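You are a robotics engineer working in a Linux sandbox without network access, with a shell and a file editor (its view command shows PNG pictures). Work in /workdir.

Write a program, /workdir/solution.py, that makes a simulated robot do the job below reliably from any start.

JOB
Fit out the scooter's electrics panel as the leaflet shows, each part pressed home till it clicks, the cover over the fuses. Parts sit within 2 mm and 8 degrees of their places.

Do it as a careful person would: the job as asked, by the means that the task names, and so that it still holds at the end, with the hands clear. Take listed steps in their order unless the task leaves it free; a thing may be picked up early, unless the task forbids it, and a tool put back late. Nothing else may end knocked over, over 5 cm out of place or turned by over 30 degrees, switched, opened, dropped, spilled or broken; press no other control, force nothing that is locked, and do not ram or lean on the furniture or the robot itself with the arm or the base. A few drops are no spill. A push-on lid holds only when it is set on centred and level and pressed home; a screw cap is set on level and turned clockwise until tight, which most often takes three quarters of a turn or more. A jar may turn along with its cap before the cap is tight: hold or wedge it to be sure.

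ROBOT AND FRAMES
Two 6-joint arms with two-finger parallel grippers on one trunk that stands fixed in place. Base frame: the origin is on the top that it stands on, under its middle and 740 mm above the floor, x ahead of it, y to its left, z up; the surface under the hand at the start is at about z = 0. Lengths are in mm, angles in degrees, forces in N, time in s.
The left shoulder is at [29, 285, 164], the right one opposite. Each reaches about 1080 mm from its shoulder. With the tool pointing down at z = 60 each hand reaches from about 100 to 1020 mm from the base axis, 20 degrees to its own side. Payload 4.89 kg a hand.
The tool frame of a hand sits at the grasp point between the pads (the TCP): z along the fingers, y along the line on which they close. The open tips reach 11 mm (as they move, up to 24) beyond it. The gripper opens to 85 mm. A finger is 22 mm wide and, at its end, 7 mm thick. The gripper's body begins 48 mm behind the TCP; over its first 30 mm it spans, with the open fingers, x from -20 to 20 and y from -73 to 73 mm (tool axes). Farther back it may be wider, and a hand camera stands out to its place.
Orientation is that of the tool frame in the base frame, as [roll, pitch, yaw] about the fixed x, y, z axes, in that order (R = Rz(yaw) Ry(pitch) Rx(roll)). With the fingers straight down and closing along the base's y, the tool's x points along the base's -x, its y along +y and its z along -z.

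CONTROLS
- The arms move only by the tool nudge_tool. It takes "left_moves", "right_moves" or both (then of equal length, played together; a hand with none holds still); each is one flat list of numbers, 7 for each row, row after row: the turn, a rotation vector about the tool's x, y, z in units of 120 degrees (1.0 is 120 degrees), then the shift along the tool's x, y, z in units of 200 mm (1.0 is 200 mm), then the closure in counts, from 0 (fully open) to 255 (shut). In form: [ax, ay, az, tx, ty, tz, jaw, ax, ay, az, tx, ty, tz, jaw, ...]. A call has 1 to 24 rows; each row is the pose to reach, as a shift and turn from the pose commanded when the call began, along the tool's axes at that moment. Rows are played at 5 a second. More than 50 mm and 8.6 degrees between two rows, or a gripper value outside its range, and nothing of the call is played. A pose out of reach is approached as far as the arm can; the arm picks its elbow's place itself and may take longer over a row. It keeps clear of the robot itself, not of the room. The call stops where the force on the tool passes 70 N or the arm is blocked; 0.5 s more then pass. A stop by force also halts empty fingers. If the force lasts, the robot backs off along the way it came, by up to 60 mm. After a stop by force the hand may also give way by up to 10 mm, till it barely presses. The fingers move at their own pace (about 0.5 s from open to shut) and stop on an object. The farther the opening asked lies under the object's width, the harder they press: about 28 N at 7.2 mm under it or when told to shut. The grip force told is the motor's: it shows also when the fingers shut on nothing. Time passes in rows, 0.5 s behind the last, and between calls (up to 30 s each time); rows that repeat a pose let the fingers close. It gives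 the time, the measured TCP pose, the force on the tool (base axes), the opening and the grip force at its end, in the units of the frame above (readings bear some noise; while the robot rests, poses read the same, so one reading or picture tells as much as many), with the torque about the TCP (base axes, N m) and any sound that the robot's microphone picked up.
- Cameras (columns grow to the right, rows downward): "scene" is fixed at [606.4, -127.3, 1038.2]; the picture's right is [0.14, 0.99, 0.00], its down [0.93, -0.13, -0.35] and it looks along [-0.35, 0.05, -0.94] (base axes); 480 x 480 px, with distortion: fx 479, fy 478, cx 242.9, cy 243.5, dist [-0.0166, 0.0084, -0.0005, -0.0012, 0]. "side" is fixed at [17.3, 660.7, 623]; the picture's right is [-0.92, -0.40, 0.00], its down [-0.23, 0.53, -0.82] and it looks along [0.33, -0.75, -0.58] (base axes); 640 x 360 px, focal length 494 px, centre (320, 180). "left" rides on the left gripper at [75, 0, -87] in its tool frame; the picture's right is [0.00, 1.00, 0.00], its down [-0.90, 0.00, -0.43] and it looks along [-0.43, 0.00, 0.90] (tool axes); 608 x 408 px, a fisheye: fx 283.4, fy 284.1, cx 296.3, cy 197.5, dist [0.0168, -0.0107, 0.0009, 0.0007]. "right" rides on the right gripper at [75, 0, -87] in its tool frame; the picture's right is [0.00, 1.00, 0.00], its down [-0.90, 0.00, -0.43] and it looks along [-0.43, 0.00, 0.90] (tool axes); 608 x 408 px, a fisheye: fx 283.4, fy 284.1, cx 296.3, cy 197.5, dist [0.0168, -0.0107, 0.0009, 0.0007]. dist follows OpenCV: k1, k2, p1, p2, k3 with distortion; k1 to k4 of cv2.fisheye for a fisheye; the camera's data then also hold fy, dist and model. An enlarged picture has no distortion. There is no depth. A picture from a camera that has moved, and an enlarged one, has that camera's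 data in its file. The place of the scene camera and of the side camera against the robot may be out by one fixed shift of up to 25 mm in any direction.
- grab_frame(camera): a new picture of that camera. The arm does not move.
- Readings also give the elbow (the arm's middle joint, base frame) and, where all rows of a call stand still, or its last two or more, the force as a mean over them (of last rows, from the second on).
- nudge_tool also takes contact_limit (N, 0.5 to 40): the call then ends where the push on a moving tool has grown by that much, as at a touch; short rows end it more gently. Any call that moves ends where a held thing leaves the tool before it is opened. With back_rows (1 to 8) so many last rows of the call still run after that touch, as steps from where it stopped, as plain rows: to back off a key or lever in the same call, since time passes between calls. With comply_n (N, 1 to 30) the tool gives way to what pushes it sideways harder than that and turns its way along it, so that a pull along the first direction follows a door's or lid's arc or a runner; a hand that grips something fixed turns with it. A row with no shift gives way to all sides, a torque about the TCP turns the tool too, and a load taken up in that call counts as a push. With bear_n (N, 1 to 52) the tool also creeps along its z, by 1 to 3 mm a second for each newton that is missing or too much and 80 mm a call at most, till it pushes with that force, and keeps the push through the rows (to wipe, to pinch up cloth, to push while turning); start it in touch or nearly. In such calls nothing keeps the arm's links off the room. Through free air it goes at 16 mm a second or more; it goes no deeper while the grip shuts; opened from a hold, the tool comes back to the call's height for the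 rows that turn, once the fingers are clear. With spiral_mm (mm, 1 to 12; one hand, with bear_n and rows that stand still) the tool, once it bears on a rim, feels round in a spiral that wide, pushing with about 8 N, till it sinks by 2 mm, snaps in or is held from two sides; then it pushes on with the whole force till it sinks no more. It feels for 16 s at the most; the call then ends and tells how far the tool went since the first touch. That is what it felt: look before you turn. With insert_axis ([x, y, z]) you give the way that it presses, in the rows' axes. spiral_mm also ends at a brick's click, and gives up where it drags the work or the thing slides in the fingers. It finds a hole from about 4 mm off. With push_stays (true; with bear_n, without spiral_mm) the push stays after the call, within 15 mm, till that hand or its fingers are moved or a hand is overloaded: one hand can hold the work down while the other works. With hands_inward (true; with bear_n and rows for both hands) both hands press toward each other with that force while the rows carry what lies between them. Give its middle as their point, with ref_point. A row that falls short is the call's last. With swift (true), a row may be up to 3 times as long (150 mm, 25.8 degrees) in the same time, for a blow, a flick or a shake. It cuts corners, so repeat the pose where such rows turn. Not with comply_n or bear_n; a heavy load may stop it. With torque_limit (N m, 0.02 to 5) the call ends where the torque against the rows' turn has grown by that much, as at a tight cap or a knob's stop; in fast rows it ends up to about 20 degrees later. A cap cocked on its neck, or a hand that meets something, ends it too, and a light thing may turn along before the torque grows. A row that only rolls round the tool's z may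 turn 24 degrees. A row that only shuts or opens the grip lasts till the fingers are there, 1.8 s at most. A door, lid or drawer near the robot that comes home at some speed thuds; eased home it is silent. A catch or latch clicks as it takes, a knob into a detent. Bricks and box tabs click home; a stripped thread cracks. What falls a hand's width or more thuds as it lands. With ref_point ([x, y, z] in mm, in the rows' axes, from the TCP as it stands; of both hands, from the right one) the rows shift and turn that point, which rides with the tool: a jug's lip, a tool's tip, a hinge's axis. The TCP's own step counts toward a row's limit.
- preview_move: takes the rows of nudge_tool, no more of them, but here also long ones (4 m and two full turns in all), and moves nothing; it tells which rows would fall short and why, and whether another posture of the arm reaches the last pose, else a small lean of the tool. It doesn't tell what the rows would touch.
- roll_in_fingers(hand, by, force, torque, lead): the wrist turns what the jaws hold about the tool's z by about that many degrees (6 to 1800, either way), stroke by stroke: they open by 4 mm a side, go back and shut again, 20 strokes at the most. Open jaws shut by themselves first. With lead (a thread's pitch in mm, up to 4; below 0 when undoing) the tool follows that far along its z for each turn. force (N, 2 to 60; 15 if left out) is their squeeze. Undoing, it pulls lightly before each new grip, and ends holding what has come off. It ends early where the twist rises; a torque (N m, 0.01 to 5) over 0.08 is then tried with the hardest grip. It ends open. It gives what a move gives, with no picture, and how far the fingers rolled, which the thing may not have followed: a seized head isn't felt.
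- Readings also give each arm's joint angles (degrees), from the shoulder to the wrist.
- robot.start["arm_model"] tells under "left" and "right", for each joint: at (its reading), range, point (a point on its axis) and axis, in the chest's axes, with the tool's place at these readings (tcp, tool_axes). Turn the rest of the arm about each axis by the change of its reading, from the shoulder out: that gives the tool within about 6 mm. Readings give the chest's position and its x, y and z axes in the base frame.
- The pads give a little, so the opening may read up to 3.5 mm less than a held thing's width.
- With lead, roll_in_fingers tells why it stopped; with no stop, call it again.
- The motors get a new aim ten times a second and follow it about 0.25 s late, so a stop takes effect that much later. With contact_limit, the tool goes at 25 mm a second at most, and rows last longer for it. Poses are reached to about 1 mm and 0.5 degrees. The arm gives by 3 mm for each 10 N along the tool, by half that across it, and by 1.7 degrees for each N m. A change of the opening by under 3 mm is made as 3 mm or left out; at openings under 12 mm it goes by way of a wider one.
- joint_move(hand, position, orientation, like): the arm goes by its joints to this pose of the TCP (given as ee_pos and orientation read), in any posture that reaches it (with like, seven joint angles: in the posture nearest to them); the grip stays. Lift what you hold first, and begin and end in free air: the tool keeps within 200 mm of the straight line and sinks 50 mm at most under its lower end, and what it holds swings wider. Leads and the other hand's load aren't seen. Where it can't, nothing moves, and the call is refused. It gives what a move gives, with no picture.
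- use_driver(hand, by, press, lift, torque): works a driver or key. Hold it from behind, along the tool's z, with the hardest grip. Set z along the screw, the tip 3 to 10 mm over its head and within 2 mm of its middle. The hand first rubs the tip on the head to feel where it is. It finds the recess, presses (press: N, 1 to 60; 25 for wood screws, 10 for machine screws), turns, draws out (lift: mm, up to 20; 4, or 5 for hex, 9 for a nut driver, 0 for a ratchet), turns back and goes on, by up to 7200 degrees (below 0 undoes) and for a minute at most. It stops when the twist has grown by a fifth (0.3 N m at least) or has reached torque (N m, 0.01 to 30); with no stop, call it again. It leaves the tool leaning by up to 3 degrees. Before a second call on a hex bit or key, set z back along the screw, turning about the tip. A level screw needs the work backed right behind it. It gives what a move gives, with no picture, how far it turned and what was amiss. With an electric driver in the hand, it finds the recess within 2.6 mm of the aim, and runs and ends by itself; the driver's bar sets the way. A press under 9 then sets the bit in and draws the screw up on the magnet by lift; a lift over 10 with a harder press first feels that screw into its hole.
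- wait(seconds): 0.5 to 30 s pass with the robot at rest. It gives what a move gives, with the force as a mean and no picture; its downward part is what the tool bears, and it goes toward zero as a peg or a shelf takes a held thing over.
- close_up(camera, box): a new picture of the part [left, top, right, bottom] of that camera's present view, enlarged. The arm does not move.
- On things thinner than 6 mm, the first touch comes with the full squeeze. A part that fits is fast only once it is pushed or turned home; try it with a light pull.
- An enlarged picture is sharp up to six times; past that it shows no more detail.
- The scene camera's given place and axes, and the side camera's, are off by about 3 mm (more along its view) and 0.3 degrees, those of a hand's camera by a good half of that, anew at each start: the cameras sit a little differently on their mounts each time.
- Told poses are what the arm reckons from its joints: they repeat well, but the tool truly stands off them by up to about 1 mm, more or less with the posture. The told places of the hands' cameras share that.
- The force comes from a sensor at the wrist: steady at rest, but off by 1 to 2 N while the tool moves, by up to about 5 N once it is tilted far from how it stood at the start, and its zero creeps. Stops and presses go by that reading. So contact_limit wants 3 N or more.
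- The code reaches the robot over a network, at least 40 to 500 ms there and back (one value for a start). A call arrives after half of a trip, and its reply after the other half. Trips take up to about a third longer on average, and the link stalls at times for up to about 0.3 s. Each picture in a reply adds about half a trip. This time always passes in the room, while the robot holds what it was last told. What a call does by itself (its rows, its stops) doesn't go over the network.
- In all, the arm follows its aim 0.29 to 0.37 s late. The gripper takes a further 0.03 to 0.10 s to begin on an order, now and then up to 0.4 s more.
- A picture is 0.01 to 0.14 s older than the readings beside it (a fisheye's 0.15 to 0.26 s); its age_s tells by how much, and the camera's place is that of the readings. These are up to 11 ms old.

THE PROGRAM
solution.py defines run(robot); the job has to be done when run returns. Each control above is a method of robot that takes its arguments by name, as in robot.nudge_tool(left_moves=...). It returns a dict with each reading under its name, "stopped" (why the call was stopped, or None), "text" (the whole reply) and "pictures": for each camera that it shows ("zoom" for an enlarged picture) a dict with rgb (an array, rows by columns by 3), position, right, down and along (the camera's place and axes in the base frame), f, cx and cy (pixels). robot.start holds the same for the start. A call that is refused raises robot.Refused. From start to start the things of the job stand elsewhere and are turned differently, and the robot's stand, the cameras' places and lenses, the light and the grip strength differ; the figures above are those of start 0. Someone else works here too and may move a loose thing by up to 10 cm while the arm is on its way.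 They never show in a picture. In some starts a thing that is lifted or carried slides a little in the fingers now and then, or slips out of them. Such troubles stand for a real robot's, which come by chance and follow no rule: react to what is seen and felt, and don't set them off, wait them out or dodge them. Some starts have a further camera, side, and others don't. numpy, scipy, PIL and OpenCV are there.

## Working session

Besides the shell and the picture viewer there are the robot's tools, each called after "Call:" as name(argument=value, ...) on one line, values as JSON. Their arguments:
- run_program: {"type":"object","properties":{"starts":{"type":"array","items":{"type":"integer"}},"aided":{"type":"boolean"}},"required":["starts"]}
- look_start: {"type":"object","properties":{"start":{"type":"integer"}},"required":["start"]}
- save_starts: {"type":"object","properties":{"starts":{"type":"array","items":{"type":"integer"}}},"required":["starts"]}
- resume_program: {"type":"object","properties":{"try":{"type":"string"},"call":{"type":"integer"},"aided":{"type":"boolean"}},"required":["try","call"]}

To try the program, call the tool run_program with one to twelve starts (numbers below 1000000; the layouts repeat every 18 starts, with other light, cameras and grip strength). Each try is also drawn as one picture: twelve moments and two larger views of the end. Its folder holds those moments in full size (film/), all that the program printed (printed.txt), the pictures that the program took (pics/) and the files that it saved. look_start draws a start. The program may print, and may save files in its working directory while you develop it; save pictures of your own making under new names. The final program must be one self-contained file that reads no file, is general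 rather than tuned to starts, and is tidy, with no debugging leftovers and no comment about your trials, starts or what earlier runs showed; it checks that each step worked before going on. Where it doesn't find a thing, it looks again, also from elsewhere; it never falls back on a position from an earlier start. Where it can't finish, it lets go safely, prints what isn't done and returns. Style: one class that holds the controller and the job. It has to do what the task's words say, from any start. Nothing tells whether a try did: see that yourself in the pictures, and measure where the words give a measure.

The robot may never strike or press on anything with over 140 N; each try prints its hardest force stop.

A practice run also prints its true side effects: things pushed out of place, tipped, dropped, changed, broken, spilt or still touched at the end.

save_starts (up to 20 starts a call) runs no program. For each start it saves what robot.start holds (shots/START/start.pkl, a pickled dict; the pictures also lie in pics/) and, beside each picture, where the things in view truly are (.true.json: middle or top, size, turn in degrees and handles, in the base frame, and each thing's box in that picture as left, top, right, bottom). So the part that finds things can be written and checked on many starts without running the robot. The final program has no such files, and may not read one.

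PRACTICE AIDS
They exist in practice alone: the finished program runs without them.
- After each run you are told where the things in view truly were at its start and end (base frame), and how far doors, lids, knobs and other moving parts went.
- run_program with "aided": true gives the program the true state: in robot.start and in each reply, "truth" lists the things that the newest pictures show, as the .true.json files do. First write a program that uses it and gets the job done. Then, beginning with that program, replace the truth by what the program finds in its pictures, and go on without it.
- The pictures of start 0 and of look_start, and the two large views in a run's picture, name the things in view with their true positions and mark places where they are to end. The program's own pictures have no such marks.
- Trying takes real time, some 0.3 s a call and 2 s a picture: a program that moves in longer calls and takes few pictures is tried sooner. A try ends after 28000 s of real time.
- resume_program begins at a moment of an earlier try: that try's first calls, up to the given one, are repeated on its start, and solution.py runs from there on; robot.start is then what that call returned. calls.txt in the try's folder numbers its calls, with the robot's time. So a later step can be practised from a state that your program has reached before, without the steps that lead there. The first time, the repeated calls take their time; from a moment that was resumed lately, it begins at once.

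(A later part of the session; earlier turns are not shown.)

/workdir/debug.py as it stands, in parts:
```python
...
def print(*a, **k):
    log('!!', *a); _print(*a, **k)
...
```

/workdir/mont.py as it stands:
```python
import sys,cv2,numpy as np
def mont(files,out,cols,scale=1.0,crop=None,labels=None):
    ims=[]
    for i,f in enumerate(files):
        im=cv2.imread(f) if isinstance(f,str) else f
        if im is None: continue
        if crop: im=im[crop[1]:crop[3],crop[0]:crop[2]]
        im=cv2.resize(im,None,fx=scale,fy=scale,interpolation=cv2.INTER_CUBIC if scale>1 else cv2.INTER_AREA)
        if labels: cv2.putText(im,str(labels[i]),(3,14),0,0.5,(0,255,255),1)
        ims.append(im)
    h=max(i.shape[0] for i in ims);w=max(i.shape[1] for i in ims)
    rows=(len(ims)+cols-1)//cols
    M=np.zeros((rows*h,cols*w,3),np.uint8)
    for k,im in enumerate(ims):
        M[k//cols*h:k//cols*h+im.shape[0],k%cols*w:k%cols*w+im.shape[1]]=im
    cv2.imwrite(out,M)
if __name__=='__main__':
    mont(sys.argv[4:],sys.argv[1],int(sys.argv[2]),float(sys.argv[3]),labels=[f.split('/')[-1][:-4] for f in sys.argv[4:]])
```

Call:
run_program(starts=[549,550,551,552,553,554,555,556,557,558,559,560])

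```text
start 549: the program ran to its end; ended at 1677 s after 861 calls; force stops 0; side effects: none; picture: runs/038_start549/film.png
truly, at the start (base frame, mm): starter relay middle [211.0, 59.0, 14.0], turned -96.0 degrees; lamp relay middle [259.0, 301.0, 14.0], turned 8.0 degrees; flasher relay middle [153.0, 354.0, 15.0], turned -89.0 degrees; ignition unit middle [309.0, -174.0, 15.0], turned 173.0 degrees; voltage regulator middle [186.0, 144.0, 16.0], turned 91.0 degrees; diode pack middle [134.0, 80.0, 8.0], turned 165.0 degrees; orange fuse middle [421.0, -308.0, 3.0], turned -26.0 degrees; red fuse middle [84.0, -196.0, 3.0], turned -166.0 degrees; blue fuse middle [252.0, -350.0, 3.0], turned -109.0 degrees; yellow fuse middle [176.0, -140.0, 3.0], turned -84.0 degrees; green fuse middle [291.0, -316.0, 3.0], turned 86.0 degrees; fuse cover middle [386.0, 358.0, 12.0], turned -18.0 degrees; leaflet middle [549.0, 65.0, 133.0], turned -85.0 degrees; fuse block middle [240.0, -190.0, 6.0], turned -90.0 degrees
truly, at the end (base frame, mm): starter relay middle [355.0, 175.0, 42.0], turned 91.0 degrees; lamp relay middle [355.0, 120.0, 42.0], turned 180.0 degrees; flasher relay middle [355.0, 65.0, 44.0], turned -179.0 degrees; ignition unit middle [355.0, -5.0, 39.0], turned 90.0 degrees; voltage regulator middle [280.0, -12.0, 40.0], turned -90.0 degrees; diode pack middle [275.0, 45.0, 38.0], turned -90.0 degrees; orange fuse middle [275.0, 175.0, 33.0], turned -91.0 degrees; red fuse middle [275.0, 151.0, 33.0], turned 89.0 degrees; blue fuse middle [275.0, 127.0, 33.0], turned -90.0 degrees; yellow fuse middle [275.0, 103.0, 33.0], turned 90.0 degrees; green fuse middle [275.0, 79.0, 33.0], turned 90.0 degrees; fuse cover middle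 [275.0, 127.0, 36.0], turned -90.0 degrees
voltage regulator: it has left the fingers
blue fuse: it has left the fingers
blue fuse: the right arm did not get through
blue fuse: the right arm did not get through
blue fuse: the right arm did not get through
blue fuse: the right arm did not get through
blue fuse: the fingers did not shut on it
blue fuse: it has left the fingers
orange fuse: it has left the fingers

start 550: the program ran to its end; ended at 1089 s after 580 calls; force stops 0; side effects: none; picture: runs/038_start550/film.png
truly, at the start (base frame, mm): starter relay middle [496.0, 156.0, 14.0], turned -28.0 degrees; lamp relay middle [468.0, 273.0, 14.0], turned -51.0 degrees; flasher relay middle [183.0, -78.0, 15.0], turned 116.0 degrees; ignition unit middle [491.0, -95.0, 15.0], turned 119.0 degrees; voltage regulator middle [489.0, -203.0, 16.0], turned -20.0 degrees; diode pack middle [127.0, 245.0, 8.0], turned 155.0 degrees; orange fuse middle [137.0, -220.0, 3.0], turned -8.0 degrees; red fuse middle [237.0, -105.0, 3.0], turned -117.0 degrees; blue fuse middle [378.0, -227.0, 3.0], turned 19.0 degrees; yellow fuse middle [219.0, -258.0, 3.0], turned -128.0 degrees; green fuse middle [232.0, 23.0, 3.0], turned -33.0 degrees; fuse cover middle [340.0, 317.0, 12.0], turned -112.0 degrees; leaflet middle [662.0, 37.0, 133.0], turned -89.0 degrees
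truly, at the end (base frame, mm): starter relay middle [405.0, 125.0, 42.0], turned 90.0 degrees; lamp relay middle [405.0, 70.0, 42.0], turned -91.0 degrees; flasher relay middle [405.0, 15.0, 44.0], turned -90.0 degrees; ignition unit middle [405.0, -55.0, 39.0], turned -90.0 degrees; voltage regulator middle [330.0, -62.0, 40.0], turned -90.0 degrees; diode pack middle [325.0, -5.0, 38.0], turned -91.0 degrees; orange fuse middle [325.0, 125.0, 33.0], turned 89.0 degrees; red fuse middle [325.0, 101.0, 33.0], turned 90.0 degrees; blue fuse middle [325.0, 77.0, 33.0], turned 90.0 degrees; yellow fuse middle [325.0, 53.0, 33.0], turned 90.0 degrees; green fuse middle [325.0, 29.0, 33.0], turned 90.0 degrees; fuse cover middle [325.0, 77.0, 36.0], turned 90.0 degrees

start 551: the program ran to its end; ended at 1236 s after 701 calls; force stops 0; side effects: none; picture: runs/038_start551/film.png
truly, at the start (base frame, mm): starter relay middle [309.0, 316.0, 14.0], turned 128.0 degrees; lamp relay middle [293.0, 423.0, 14.0], turned 3.0 degrees; flasher relay middle [160.0, 206.0, 15.0], turned -112.0 degrees; ignition unit middle [99.0, 37.0, 15.0], turned 51.0 degrees; voltage regulator middle [276.0, -399.0, 16.0], turned 13.0 degrees; diode pack middle [409.0, 114.0, 8.0], turned -157.0 degrees; orange fuse middle [268.0, -342.0, 3.0], turned 36.0 degrees; red fuse middle [164.0, 111.0, 3.0], turned 176.0 degrees; blue fuse middle [449.0, -187.0, 3.0], turned 127.0 degrees; yellow fuse middle [310.0, -132.0, 3.0], turned 34.0 degrees; green fuse middle [176.0, -118.0, 3.0], turned -8.0 degrees; fuse cover middle [446.0, 358.0, 12.0], turned 81.0 degrees; leaflet middle [604.0, 205.0, 133.0], turned -90.0 degrees; fuse block middle [240.0, -190.0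, 6.0], turned -90.0 degrees
truly, at the end (base frame, mm): starter relay middle [355.0, 175.0, 42.0], turned 90.0 degrees; lamp relay middle [355.0, 120.0, 42.0], turned 1.0 degrees; flasher relay middle [355.0, 65.0, 44.0], turned -91.0 degrees; ignition unit middle [355.0, -5.0, 39.0], turned -90.0 degrees; voltage regulator middle [280.0, -12.0, 40.0], turned -90.0 degrees; diode pack middle [275.0, 45.0, 38.0], turned -91.0 degrees; orange fuse middle [275.0, 175.0, 33.0], turned 90.0 degrees; red fuse middle [275.0, 151.0, 33.0], turned 90.0 degrees; blue fuse middle [275.0, 127.0, 33.0], turned 90.0 degrees; yellow fuse middle [275.0, 103.0, 33.0], turned 89.0 degrees; green fuse middle [275.0, 79.0, 33.0], turned 90.0 degrees; fuse cover middle [275.0, 127.0, 36.0], turned -90.0 degrees
voltage regulator: it is not where it was
ignition unit: it has left the fingers
diode pack: it has left the fingers
orange fuse: it has left the fingers

start 552: the program ran to its end; ended at 1203 s after 673 calls; force stops 0; side effects: none; picture: runs/038_start552/film.png
truly, at the start (base frame, mm): starter relay middle [185.0, 222.0, 14.0], turned 95.0 degrees; lamp relay middle [269.0, 214.0, 14.0], turned 162.0 degrees; flasher relay middle [233.0, -55.0, 15.0], turned -84.0 degrees; ignition unit middle [487.0, -97.0, 15.0], turned 7.0 degrees; voltage regulator middle [454.0, -176.0, 16.0], turned -60.0 degrees; diode pack middle [318.0, 316.0, 8.0], turned -34.0 degrees; orange fuse middle [341.0, -192.0, 3.0], turned -24.0 degrees; red fuse middle [215.0, 104.0, 3.0], turned -14.0 degrees; blue fuse middle [492.0, 72.0, 3.0], turned 21.0 degrees; yellow fuse middle [203.0, 41.0, 3.0], turned -21.0 degrees; green fuse middle [191.0, -326.0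, 3.0], turned -159.0 degrees; fuse cover middle [589.0, 387.0, 12.0], turned 89.0 degrees; leaflet middle [641.0, 67.0, 133.0], turned -91.0 degrees; fuse block middle [290.0, -240.0, 6.0], turned -90.0 degrees
truly, at the end (base frame, mm): starter relay middle [405.0, 125.0, 42.0], turned 91.0 degrees; lamp relay middle [405.0, 70.0, 42.0], turned -91.0 degrees; flasher relay middle [405.0, 15.0, 44.0], turned -92.0 degrees; ignition unit middle [405.0, -55.0, 39.0], turned -90.0 degrees; voltage regulator middle [330.0, -62.0, 40.0], turned 90.0 degrees; diode pack middle [325.0, -5.0, 38.0], turned 90.0 degrees; orange fuse middle [325.0, 125.0, 33.0], turned -91.0 degrees; red fuse middle [325.0, 101.0, 33.0], turned 90.0 degrees; blue fuse middle [325.0, 77.0, 33.0], turned 89.0 degrees; yellow fuse middle [325.0, 53.0, 33.0], turned 89.0 degrees; green fuse middle [325.0, 29.0, 33.0], turned 89.0 degrees; fuse cover middle [325.0, 77.0, 36.0], turned 90.0 degrees
ignition unit: it has left the fingers
blue fuse: it has left the fingers
orange fuse: it has left the fingers

start 553: the program ran to its end; ended at 1452 s after 675 calls; force stops 0; side effects: none; picture: runs/038_start553/film.png
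truly, at the start (base frame, mm): starter relay middle [356.0, 271.0, 14.0], turned -139.0 degrees; lamp relay middle [218.0, 94.0, 14.0], turned 89.0 degrees; flasher relay middle [420.0, 68.0, 15.0], turned 127.0 degrees; ignition unit middle [497.0, -244.0, 15.0], turned 165.0 degrees; voltage regulator middle [346.0, -150.0, 16.0], turned 49.0 degrees; diode pack middle [275.0, 337.0, 8.0], turned 77.0 degrees; orange fuse middle [136.0, -23.0, 3.0], turned 1.0 degrees; red fuse middle [194.0, -55.0, 3.0], turned -177.0 degrees; blue fuse middle [164.0, -141.0, 3.0], turned -83.0 degrees; yellow fuse middle [180.0, -235.0, 3.0], turned 132.0 degrees; green fuse middle [431.0, -345.0, 3.0], turned -100.0 degrees; fuse cover middle [60.0, 119.0, 12.0], turned -14.0 degrees; leaflet middle [588.0, 55.0, 133.0], turned -91.0 degrees
truly, at the end (base frame, mm): starter relay middle [355.0, 125.0, 42.0], turned 90.0 degrees; lamp relay middle [355.0, 70.0, 42.0], turned -180.0 degrees; flasher relay middle [355.0, 15.0, 44.0], turned -91.0 degrees; ignition unit middle [355.0, -55.0, 39.0], turned 90.0 degrees; voltage regulator middle [280.0, -62.0, 40.0], turned -90.0 degrees; diode pack middle [275.0, -5.0, 38.0], turned 90.0 degrees; orange fuse middle [275.0, 125.0, 33.0], turned -90.0 degrees; red fuse middle [275.0, 101.0, 33.0], turned 90.0 degrees; blue fuse middle [275.0, 77.0, 33.0], turned 91.0 degrees; yellow fuse middle [275.0, 53.0, 33.0], turned 89.0 degrees; green fuse middle [275.0, 29.0, 33.0], turned -90.0 degrees; fuse cover middle [275.0, 77.0, 36.0], turned -90.0 degrees
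lamp relay: it is not where it was
diode pack: it has left the fingers
diode pack: it is not where it was
green fuse: it has left the fingers
orange fuse: it has left the fingers

start 554: the program ran to its end; ended at 1066 s after 576 calls; force stops 0; side effects: none; picture: runs/038_start554/film.png
truly, at the start (base frame, mm): starter relay middle [221.0, 32.0, 14.0], turned 132.0 degrees; lamp relay middle [458.0, 78.0, 14.0], turned 145.0 degrees; flasher relay middle [252.0, 95.0, 15.0], turned -107.0 degrees; ignition unit middle [183.0, -359.0, 15.0], turned 125.0 degrees; voltage regulator middle [383.0, -335.0, 16.0], turned -89.0 degrees; diode pack middle [166.0, 317.0, 8.0], turned 124.0 degrees; orange fuse middle [481.0, -194.0, 3.0], turned 9.0 degrees; red fuse middle [449.0, -334.0, 3.0], turned -130.0 degrees; blue fuse middle [498.0, -33.0, 3.0], turned -171.0 degrees; yellow fuse middle [493.0, -144.0, 3.0], turned 41.0 degrees; green fuse middle [380.0, -233.0, 3.0], turned 92.0 degrees; fuse cover middle [350.0, 309.0, 12.0], turned 99.0 degrees; leaflet middle [659.0, 47.0, 133.0], turned -85.0 degrees
truly, at the end (base frame, mm): starter relay middle [405.0, 125.0, 42.0], turned -180.0 degrees; lamp relay middle [405.0, 70.0, 42.0], turned 1.0 degrees; flasher relay middle [405.0, 15.0, 44.0], turned 1.0 degrees; ignition unit middle [405.0, -55.0, 39.0], turned -90.0 degrees; voltage regulator middle [330.0, -62.0, 40.0], turned -90.0 degrees; diode pack middle [325.0, -5.0, 38.0], turned 90.0 degrees; orange fuse middle [325.0, 125.0, 33.0], turned 90.0 degrees; red fuse middle [325.0, 101.0, 33.0], turned 90.0 degrees; blue fuse middle [325.0, 77.0, 33.0], turned 91.0 degrees; yellow fuse middle [325.0, 53.0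, 33.0], turned 90.0 degrees; green fuse middle [325.0, 29.0, 33.0], turned 90.0 degrees; fuse cover middle [325.0, 77.0, 36.0], turned -90.0 degrees

start 555: the program ran to its end; ended at 1685 s after 882 calls; force stops 0; side effects: none; picture: runs/038_start555/film.png
truly, at the start (base frame, mm): starter relay middle [114.0, 268.0, 14.0], turned 32.0 degrees; lamp relay middle [215.0, 280.0, 14.0], turned 177.0 degrees; flasher relay middle [262.0, 45.0, 15.0], turned -30.0 degrees; ignition unit middle [426.0, -382.0, 15.0], turned 118.0 degrees; voltage regulator middle [349.0, -473.0, 16.0], turned -148.0 degrees; diode pack middle [511.0, 54.0, 8.0], turned -10.0 degrees; orange fuse middle [137.0, -237.0, 3.0], turned -2.0 degrees; red fuse middle [492.0, -179.0, 3.0], turned 147.0 degrees; blue fuse middle [247.0, -203.0, 3.0], turned -129.0 degrees; yellow fuse middle [448.0, -150.0, 3.0], turned 173.0 degrees; green fuse middle [479.0, -230.0, 3.0], turned -146.0 degrees; fuse cover middle [349.0, 171.0, 12.0], turned 145.0 degrees; leaflet middle [654.0, 38.0, 133.0], turned -88.0 degrees; fuse block middle [290.0, -340.0, 6.0], turned -90.0 degrees
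truly, at the end (base frame, mm): starter relay middle [405.0, 25.0, 42.0], turned 0.0 degrees; lamp relay middle [405.0, -30.0, 42.0], turned 0.0 degrees; flasher relay middle [405.0, -85.0, 44.0], turned -90.0 degrees; ignition unit middle [405.0, -155.0, 39.0], turned -90.0 degrees; voltage regulator middle [330.0, -162.0, 40.0], turned -90.0 degrees; diode pack middle [325.0, -105.0, 38.0], turned -90.0 degrees; orange fuse middle [325.0, 25.0, 33.0], turned 91.0 degrees; red fuse middle [325.0, 1.0, 33.0], turned 91.0 degrees; blue fuse middle [325.0, -23.0, 33.0], turned 90.0 degrees; yellow fuse middle [325.0, -47.0, 33.0], turned 90.0 degrees; green fuse middle [325.0, -71.0, 33.0], turned 90.0 degrees; fuse cover middle [325.0, -23.0, 36.0], turned 90.0 degrees
ignition unit: it has left the fingers
ignition unit: the fingers did not shut on it
ignition unit: the fingers did not shut on it
ignition unit: it does not click home
ignition unit: it is not where it was
green fuse: it has left the fingers
green fuse: it has left the fingers
green fuse: the fingers did not shut on it
green fuse: it has left the fingers
yellow fuse: it has left the fingers

start 556: the program ran to its end; ended at 1350 s after 631 calls; force stops 0; side effects: none; picture: runs/038_start556/film.png
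truly, at the start (base frame, mm): starter relay middle [196.0, 216.0, 14.0], turned 163.0 degrees; lamp relay middle [297.0, 393.0, 14.0], turned -124.0 degrees; flasher relay middle [399.0, 453.0, 15.0], turned -174.0 degrees; ignition unit middle [132.0, 8.0, 15.0], turned -165.0 degrees; voltage regulator middle [488.0, 22.0, 16.0], turned -73.0 degrees; diode pack middle [254.0, 206.0, 8.0], turned 2.0 degrees; orange fuse middle [506.0, -61.0, 3.0], turned -34.0 degrees; red fuse middle [369.0, -137.0, 3.0], turned -161.0 degrees; blue fuse middle [469.0, -290.0, 3.0], turned 72.0 degrees; yellow fuse middle [127.0, -121.0, 3.0], turned -129.0 degrees; green fuse middle [357.0, -210.0, 3.0], turned 15.0 degrees; fuse cover middle [621.0, 441.0, 12.0], turned 2.0 degrees; leaflet middle [647.0, 134.0, 133.0], turned -88.0 degrees; fuse block middle [290.0, -140.0, 6.0], turned -90.0 degrees
truly, at the end (base frame, mm): starter relay middle [405.0, 225.0, 42.0], turned 90.0 degrees; lamp relay middle [405.0, 170.0, 42.0], turned -90.0 degrees; flasher relay middle [405.0, 115.0, 44.0], turned -89.0 degrees; ignition unit middle [405.0, 45.0, 39.0], turned -90.0 degrees; voltage regulator middle [330.0, 38.0, 40.0], turned 90.0 degrees; diode pack middle [325.0, 95.0, 38.0], turned 90.0 degrees; fuse cover middle [325.0, 177.0, 36.0], turned -90.0 degrees
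blue fuse: it has left the fingers

start 557: the program ran to its end; ended at 1214 s after 623 calls; force stops 0; side effects: none; picture: runs/038_start557/film.png
truly, at the start (base frame, mm): starter relay middle [237.0, -34.0, 14.0], turned 174.0 degrees; lamp relay middle [366.0, 209.0, 14.0], turned -173.0 degrees; flasher relay middle [376.0, 266.0, 15.0], turned 17.0 degrees; ignition unit middle [402.0, -317.0, 15.0], turned -159.0 degrees; voltage regulator middle [105.0, -286.0, 16.0], turned 166.0 degrees; diode pack middle [452.0, 196.0, 8.0], turned -55.0 degrees; orange fuse middle [358.0, -408.0, 3.0], turned -116.0 degrees; red fuse middle [380.0, -258.0, 3.0], turned 129.0 degrees; blue fuse middle [423.0, -402.0, 3.0], turned -147.0 degrees; yellow fuse middle [198.0, -187.0, 3.0], turned -172.0 degrees; green fuse middle [189.0, -357.0, 3.0], turned -61.0 degrees; fuse cover middle [119.0, 197.0, 12.0], turned 88.0 degrees; leaflet middle [593.0, -85.0, 133.0], turned -97.0 degrees; fuse block middle [290.0, -340.0, 6.0], turned -90.0 degrees
truly, at the end (base frame, mm): starter relay middle [405.0, 25.0, 42.0], turned 90.0 degrees; lamp relay middle [405.0, -30.0, 42.0], turned -90.0 degrees; flasher relay middle [405.0, -85.0, 44.0], turned -91.0 degrees; ignition unit middle [405.0, -155.0, 39.0], turned -90.0 degrees; voltage regulator middle [330.0, -162.0, 40.0], turned 90.0 degrees; diode pack middle [325.0, -105.0, 38.0], turned -90.0 degrees; orange fuse middle [325.0, 25.0, 33.0], turned 90.0 degrees; red fuse middle [325.0, 1.0, 33.0], turned 89.0 degrees; blue fuse middle [325.0, -23.0, 33.0], turned 90.0 degrees; yellow fuse middle [325.0, -47.0, 33.0], turned 91.0 degrees; green fuse middle [325.0, -71.0, 34.0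], turned 90.0 degrees; fuse cover middle [325.0, -23.0, 36.0], turned 90.0 degrees

start 558: the program ran to its end; ended at 1267 s after 645 calls; force stops 0; side effects: none; picture: runs/038_start558/film.png
truly, at the start (base frame, mm): starter relay middle [548.0, 263.0, 14.0], turned -173.0 degrees; lamp relay middle [157.0, -13.0, 14.0], turned 180.0 degrees; flasher relay middle [249.0, 48.0, 15.0], turned 55.0 degrees; ignition unit middle [231.0, -32.0, 15.0], turned 177.0 degrees; voltage regulator middle [396.0, -449.0, 16.0], turned -93.0 degrees; diode pack middle [398.0, 154.0, 8.0], turned -88.0 degrees; orange fuse middle [496.0, -111.0, 3.0], turned 55.0 degrees; red fuse middle [365.0, -276.0, 3.0], turned 134.0 degrees; blue fuse middle [277.0, -494.0, 3.0], turned 93.0 degrees; yellow fuse middle [200.0, -376.0, 3.0], turned 4.0 degrees; green fuse middle [206.0, -272.0, 3.0], turned -154.0 degrees; fuse cover middle [440.0, 220.0, 12.0], turned 167.0 degrees; leaflet middle [636.0, -119.0, 133.0], turned -89.0 degrees; fuse block middle [290.0, -340.0, 6.0], turned -90.0 degrees
truly, at the end (base frame, mm): starter relay middle [405.0, 25.0, 42.0], turned 90.0 degrees; lamp relay middle [405.0, -30.0, 42.0], turned -90.0 degrees; flasher relay middle [405.0, -85.0, 44.0], turned -89.0 degrees; ignition unit middle [405.0, -155.0, 39.0], turned 90.0 degrees; voltage regulator middle [330.0, -162.0, 40.0], turned 90.0 degrees; diode pack middle [325.0, -105.0, 38.0], turned -90.0 degrees; orange fuse middle [325.0, 25.0, 33.0], turned 90.0 degrees; red fuse middle [325.0, 1.0, 33.0], turned 90.0 degrees; blue fuse middle [325.0, -23.0, 34.0], turned -91.0 degrees; yellow fuse middle [325.0, -47.0, 33.0], turned 90.0 degrees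; green fuse middle [325.0, -71.0, 33.0], turned 90.0 degrees; fuse cover middle [325.0, -23.0, 36.0], turned -90.0 degrees
yellow fuse: it has left the fingers
yellow fuse: it has left the fingers
blue fuse: it has left the fingers

start 559: the program ran to its end; ended at 1164 s after 630 calls; force stops 0; side effects: none; picture: runs/038_start559/film.png
truly, at the start (base frame, mm): starter relay middle [392.0, 184.0, 14.0], turned -174.0 degrees; lamp relay middle [518.0, -30.0, 14.0], turned 115.0 degrees; flasher relay middle [305.0, 218.0, 15.0], turned 18.0 degrees; ignition unit middle [571.0, -422.0, 15.0], turned -109.0 degrees; voltage regulator middle [486.0, -131.0, 16.0], turned 58.0 degrees; diode pack middle [332.0, 138.0, 8.0], turned 61.0 degrees; orange fuse middle [388.0, -275.0, 3.0], turned -146.0 degrees; red fuse middle [474.0, -257.0, 3.0], turned -55.0 degrees; blue fuse middle [194.0, -301.0, 3.0], turned -13.0 degrees; yellow fuse middle [458.0, -302.0, 3.0], turned 54.0 degrees; green fuse middle [409.0, -487.0, 3.0], turned 161.0 degrees; fuse cover middle [500.0, 203.0, 12.0], turned -120.0 degrees; leaflet middle [668.0, 7.0, 133.0], turned -92.0 degrees; fuse block middle [290.0, -340.0, 6.0], turned -90.0 degrees
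truly, at the end (base frame, mm): starter relay middle [405.0, 25.0, 42.0], turned 90.0 degrees; lamp relay middle [405.0, -30.0, 42.0], turned 0.0 degrees; flasher relay middle [405.0, -85.0, 44.0], turned -91.0 degrees; ignition unit middle [405.0, -155.0, 39.0], turned -90.0 degrees; voltage regulator middle [330.0, -162.0, 40.0], turned 90.0 degrees; diode pack middle [325.0, -105.0, 38.0], turned -90.0 degrees; orange fuse middle [325.0, 25.0, 33.0], turned 90.0 degrees; red fuse middle [325.0, 1.0, 33.0], turned 90.0 degrees; blue fuse middle [325.0, -23.0, 33.0], turned 91.0 degrees; yellow fuse middle [325.0, -47.0, 33.0], turned 90.0 degrees; green fuse middle [325.0, -71.0, 34.0], turned 90.0 degrees; fuse cover middle [325.0, -23.0, 36.0], turned -90.0 degrees

start 560: the program ran to its end; ended at 1079 s after 578 calls; force stops 0; side effects: none; picture: runs/038_start560/film.png
truly, at the start (base frame, mm): starter relay middle [504.0, 233.0, 14.0], turned -5.0 degrees; lamp relay middle [438.0, 449.0, 14.0], turned 92.0 degrees; flasher relay middle [222.0, 332.0, 15.0], turned -135.0 degrees; ignition unit middle [500.0, 79.0, 15.0], turned 159.0 degrees; voltage regulator middle [416.0, -105.0, 16.0], turned -87.0 degrees; diode pack middle [443.0, 345.0, 8.0], turned 102.0 degrees; orange fuse middle [474.0, -230.0, 3.0], turned -42.0 degrees; red fuse middle [418.0, -215.0, 3.0], turned 92.0 degrees; blue fuse middle [134.0, -99.0, 3.0], turned 116.0 degrees; yellow fuse middle [204.0, -13.0, 3.0], turned -4.0 degrees; green fuse middle [518.0, 14.0, 3.0], turned -112.0 degrees; fuse cover middle [543.0, 377.0, 12.0], turned 178.0 degrees; leaflet middle [663.0, 110.0, 133.0], turned -94.0 degrees; fuse block middle [290.0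, -140.0, 6.0], turned -90.0 degrees
truly, at the end (base frame, mm): starter relay middle [405.0, 225.0, 42.0], turned 90.0 degrees; lamp relay middle [405.0, 170.0, 42.0], turned -90.0 degrees; flasher relay middle [405.0, 115.0, 44.0], turned 0.0 degrees; ignition unit middle [405.0, 45.0, 39.0], turned 90.0 degrees; voltage regulator middle [330.0, 38.0, 40.0], turned 90.0 degrees; diode pack middle [325.0, 95.0, 38.0], turned 90.0 degrees; orange fuse middle [325.0, 225.0, 33.0], turned 90.0 degrees; red fuse middle [325.0, 201.0, 33.0], turned 90.0 degrees; green fuse middle [325.0, 129.0, 33.0], turned 91.0 degrees; fuse cover middle [325.0, 177.0, 36.0], turned -90.0 degrees
voltage regulator: it is not where it was
```

```bash
cd /workdir && export OMP_NUM_THREADS=1 && cat > t69.py <<'EOF'
import glob,json,re,sys,numpy as np
from mont import mont
def pics(run):
    fs=sorted(glob.glob(f'runs/{run}/pics/*_zoom.png'),key=lambda f:int(re.findall(r'(\d+)_zoom',f)[0])); return fs
out=[]
for run in ('038_start556','038_start560'):
    fs=pics(run); print(run,[f.split('/')[-1][:3] for f in fs[-12:]])
    out+=fs[-9:-5]
mont(out,'v/chk4.png',4,0.6,labels=[f.split('start')[1][:3]+' '+f.split('/')[-1][:3] for f in out])
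EOF
python t69.py; grep -c "left the fingers" runs/038_start*/printed.txt; cat runs/038_start*/printed.txt | grep -c "left the fingers"; ls runs/038_start549/pics | grep png | sort -n | tr '\n' ' ' | sed 's/.png//g'
```

```text
038_start556 ['488', '498', '612', '629', '646', '661', '663', '667', '675', '679', '680', '691']
038_start560 ['431', '434', '442', '447', '448', '458', '608', '611', '617', '619', '620', '633']
runs/038_start549/printed.txt:4
runs/038_start550/printed.txt:0
runs/038_start551/printed.txt:3
runs/038_start552/printed.txt:3
runs/038_start553/printed.txt:3
runs/038_start554/printed.txt:0
runs/038_start555/printed.txt:5
runs/038_start556/printed.txt:1
runs/038_start557/printed.txt:0
runs/038_start558/printed.txt:3
runs/038_start559/printed.txt:0
runs/038_start560/printed.txt:0
22
000_left 000_right 000_scene 000_side 006_zoom 007_left 009_left 013_zoom 014_right 017_right 018_right 019_zoom 020_zoom 022_zoom 023_zoom 024_zoom 026_right 027_zoom 031_left 032_zoom 033_zoom 035_zoom 036_zoom 039_left 040_zoom 041_zoom 045_zoom 051_zoom 058_zoom 062_zoom 073_zoom 077_zoom 086_zoom 089_zoom 090_zoom 102_zoom 106_zoom 109_zoom 118_zoom 121_zoom 128_zoom 132_zoom 141_zoom 145_zoom 146_zoom 158_zoom 161_zoom 167_zoom 175_zoom 178_zoom 188_zoom 191_zoom 200_zoom 203_zoom 204_zoom 216_zoom 219_zoom 223_zoom 231_zoom 235_left 236_zoom 239_zoom 241_zoom 243_zoom 246_zoom 248_zoom 250_zoom 253_zoom 255_zoom 257_zoom 260_left 261_zoom 263_zoom 266_zoom 274_zoom 278_zoom 279_zoom 291_zoom 297_zoom 300_zoom 307_zoom 309_zoom 310_zoom 324_zoom 328_zoom 331_zoom 338_zoom 340_zoom 348_zoom 351_zoom 360_zoom 363_zoom 364_zoom 375_zoom 380_zoom 388_zoom 390_zoom 397_zoom 405_zoom 408_zoom 409_zoom 417_zoom 420_zoom 429_zoom 432_zoom 433_zoom 441_zoom 444_zoom 453_zoom 458_right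 459_zoom 461_zoom 476_right 477_zoom 491_right 492_zoom 496_zoom 504_zoom 507_zoom 515_zoom 520_zoom 528_zoom 531_zoom 539_zoom 545_zoom 557_right 558_zoom 561_zoom 568_zoom 573_right 574_zoom 575_zoom 579_zoom 587_zoom 589_zoom 595_zoom 603_zoom 607_zoom 608_zoom 618_zoom 620_zoom 628_zoom 631_zoom 632_zoom 642_zoom 644_zoom 653_zoom 655_zoom 661_zoom 669_zoom 674_left 676_left 678_left 683_right 684_zoom 686_zoom 698_left 699_zoom 703_zoom 711_zoom 714_zoom 723_zoom 731_zoom 734_zoom 735_zoom 745_zoom 894_zoom 897_zoom 906_zoom 908_zoom 909_zoom 920_zoom 
```

View /workdir/v/chk4.png

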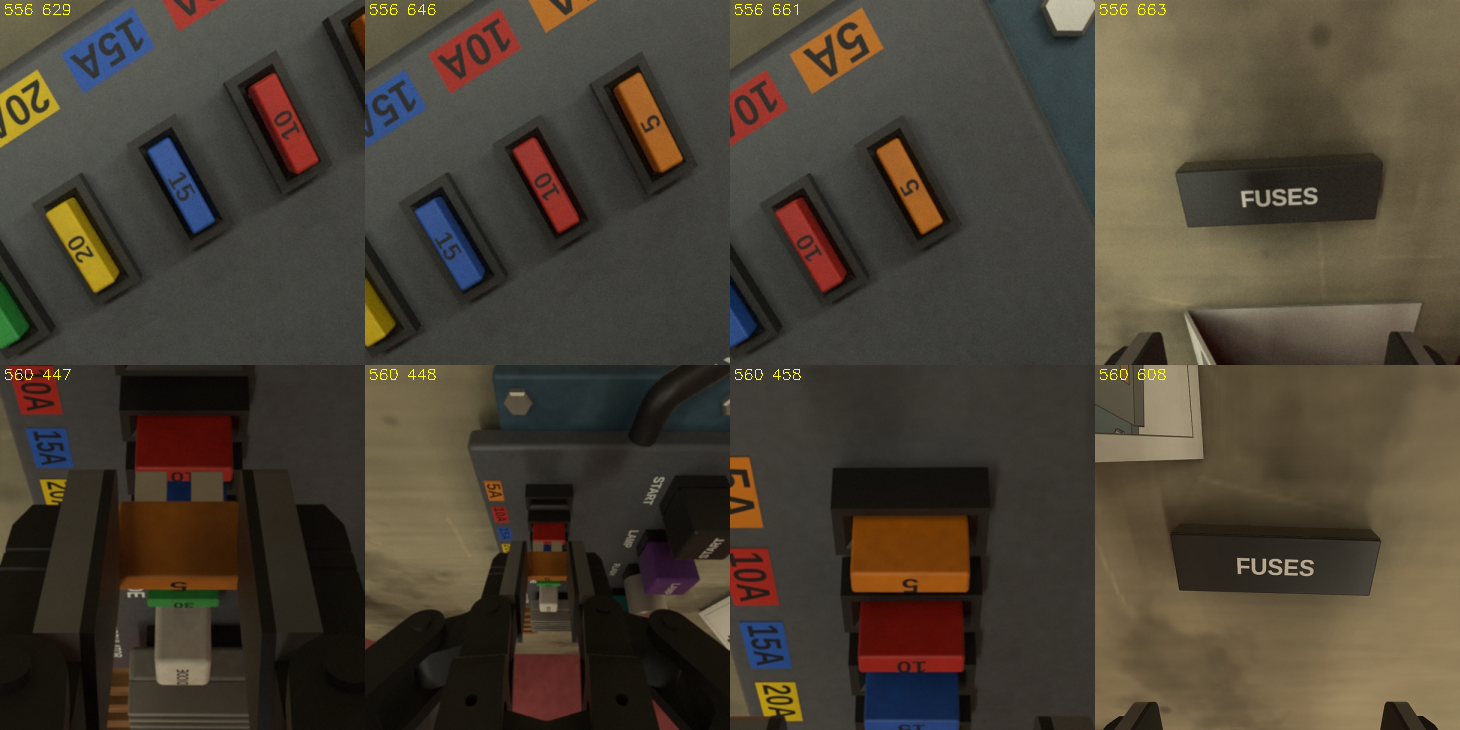

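```bash
cd /workdir && ls runs/038_start560/pics | grep png | sort -n | tail -34 | tr '\n' ' '; fs=$(ls runs/038_start560/pics/*_zoom.png | sort -t/ -k4 -n | tail -32 | head -20 | awk 'NR%2==1' ); python mont.py v/chk5.png 5 0.5 $fs runs/038_start549/pics/{459,461,477,492,496}_zoom.png; md5sum solution.py final_d.py runs/038_start560/solution.py
```

```text
312_zoom.png 316_zoom.png 323_zoom.png 332_zoom.png 334_zoom.png 335_zoom.png 345_zoom.png 348_zoom.png 356_zoom.png 359_zoom.png 367_zoom.png 374_zoom.png 377_zoom.png 378_zoom.png 389_zoom.png 391_zoom.png 399_zoom.png 402_zoom.png 408_zoom.png 416_zoom.png 419_zoom.png 420_zoom.png 431_zoom.png 434_zoom.png 442_zoom.png 447_zoom.png 448_zoom.png 458_zoom.png 608_zoom.png 611_zoom.png 617_zoom.png 619_zoom.png 620_zoom.png 633_zoom.png 35b6c5726c1a4ba08175bd2d16a22fe5  solution.py
35b6c5726c1a4ba08175bd2d16a22fe5  final_d.py
35b6c5726c1a4ba08175bd2d16a22fe5  runs/038_start560/solution.py
```

View /workdir/v/chk5.png

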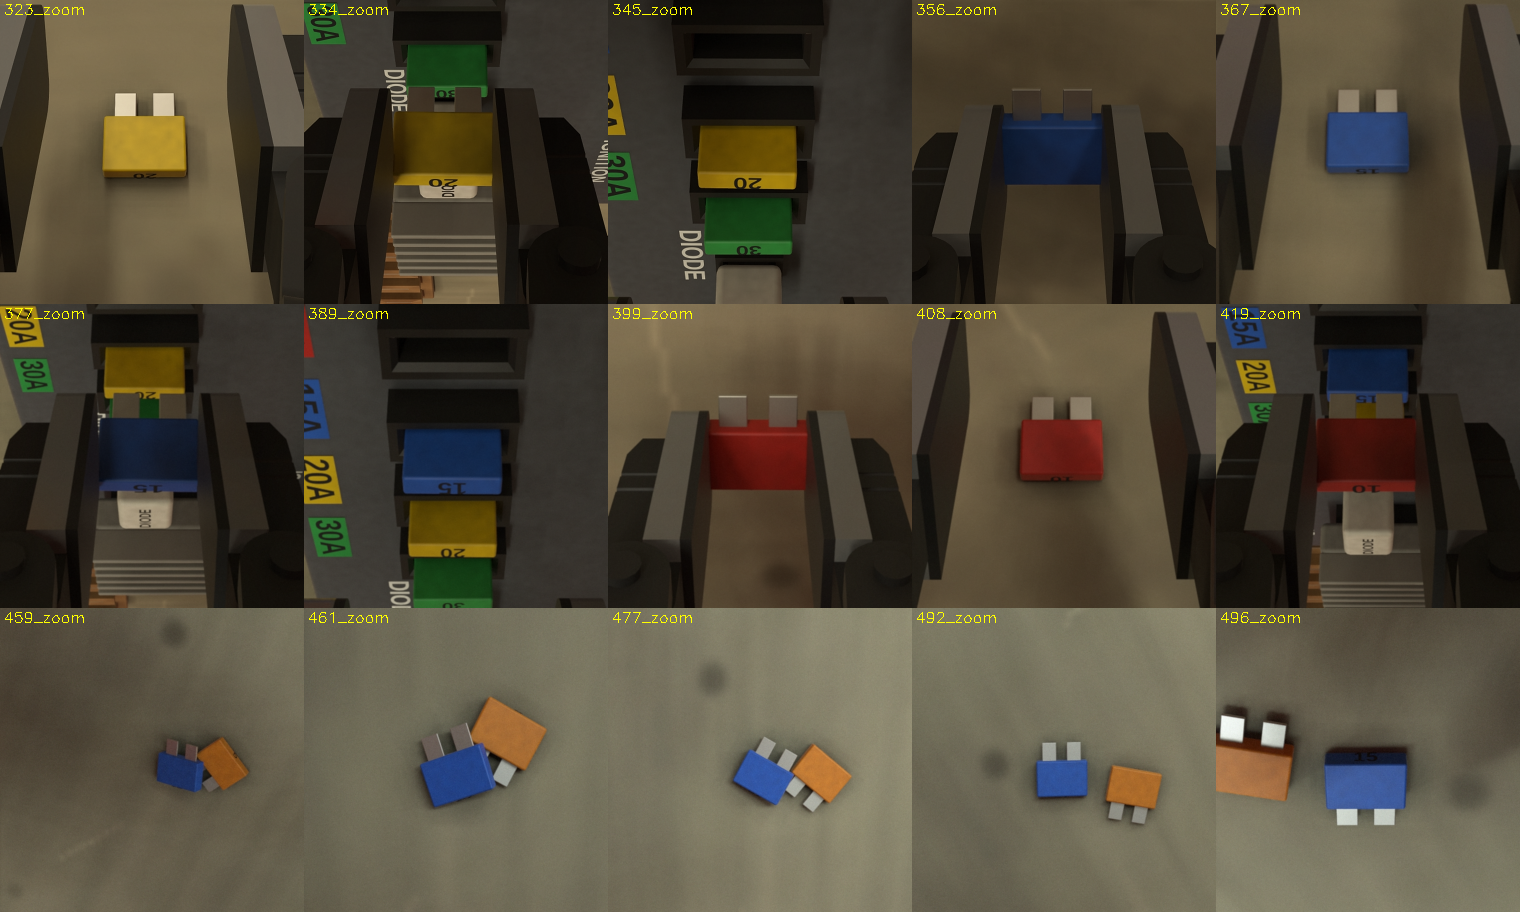

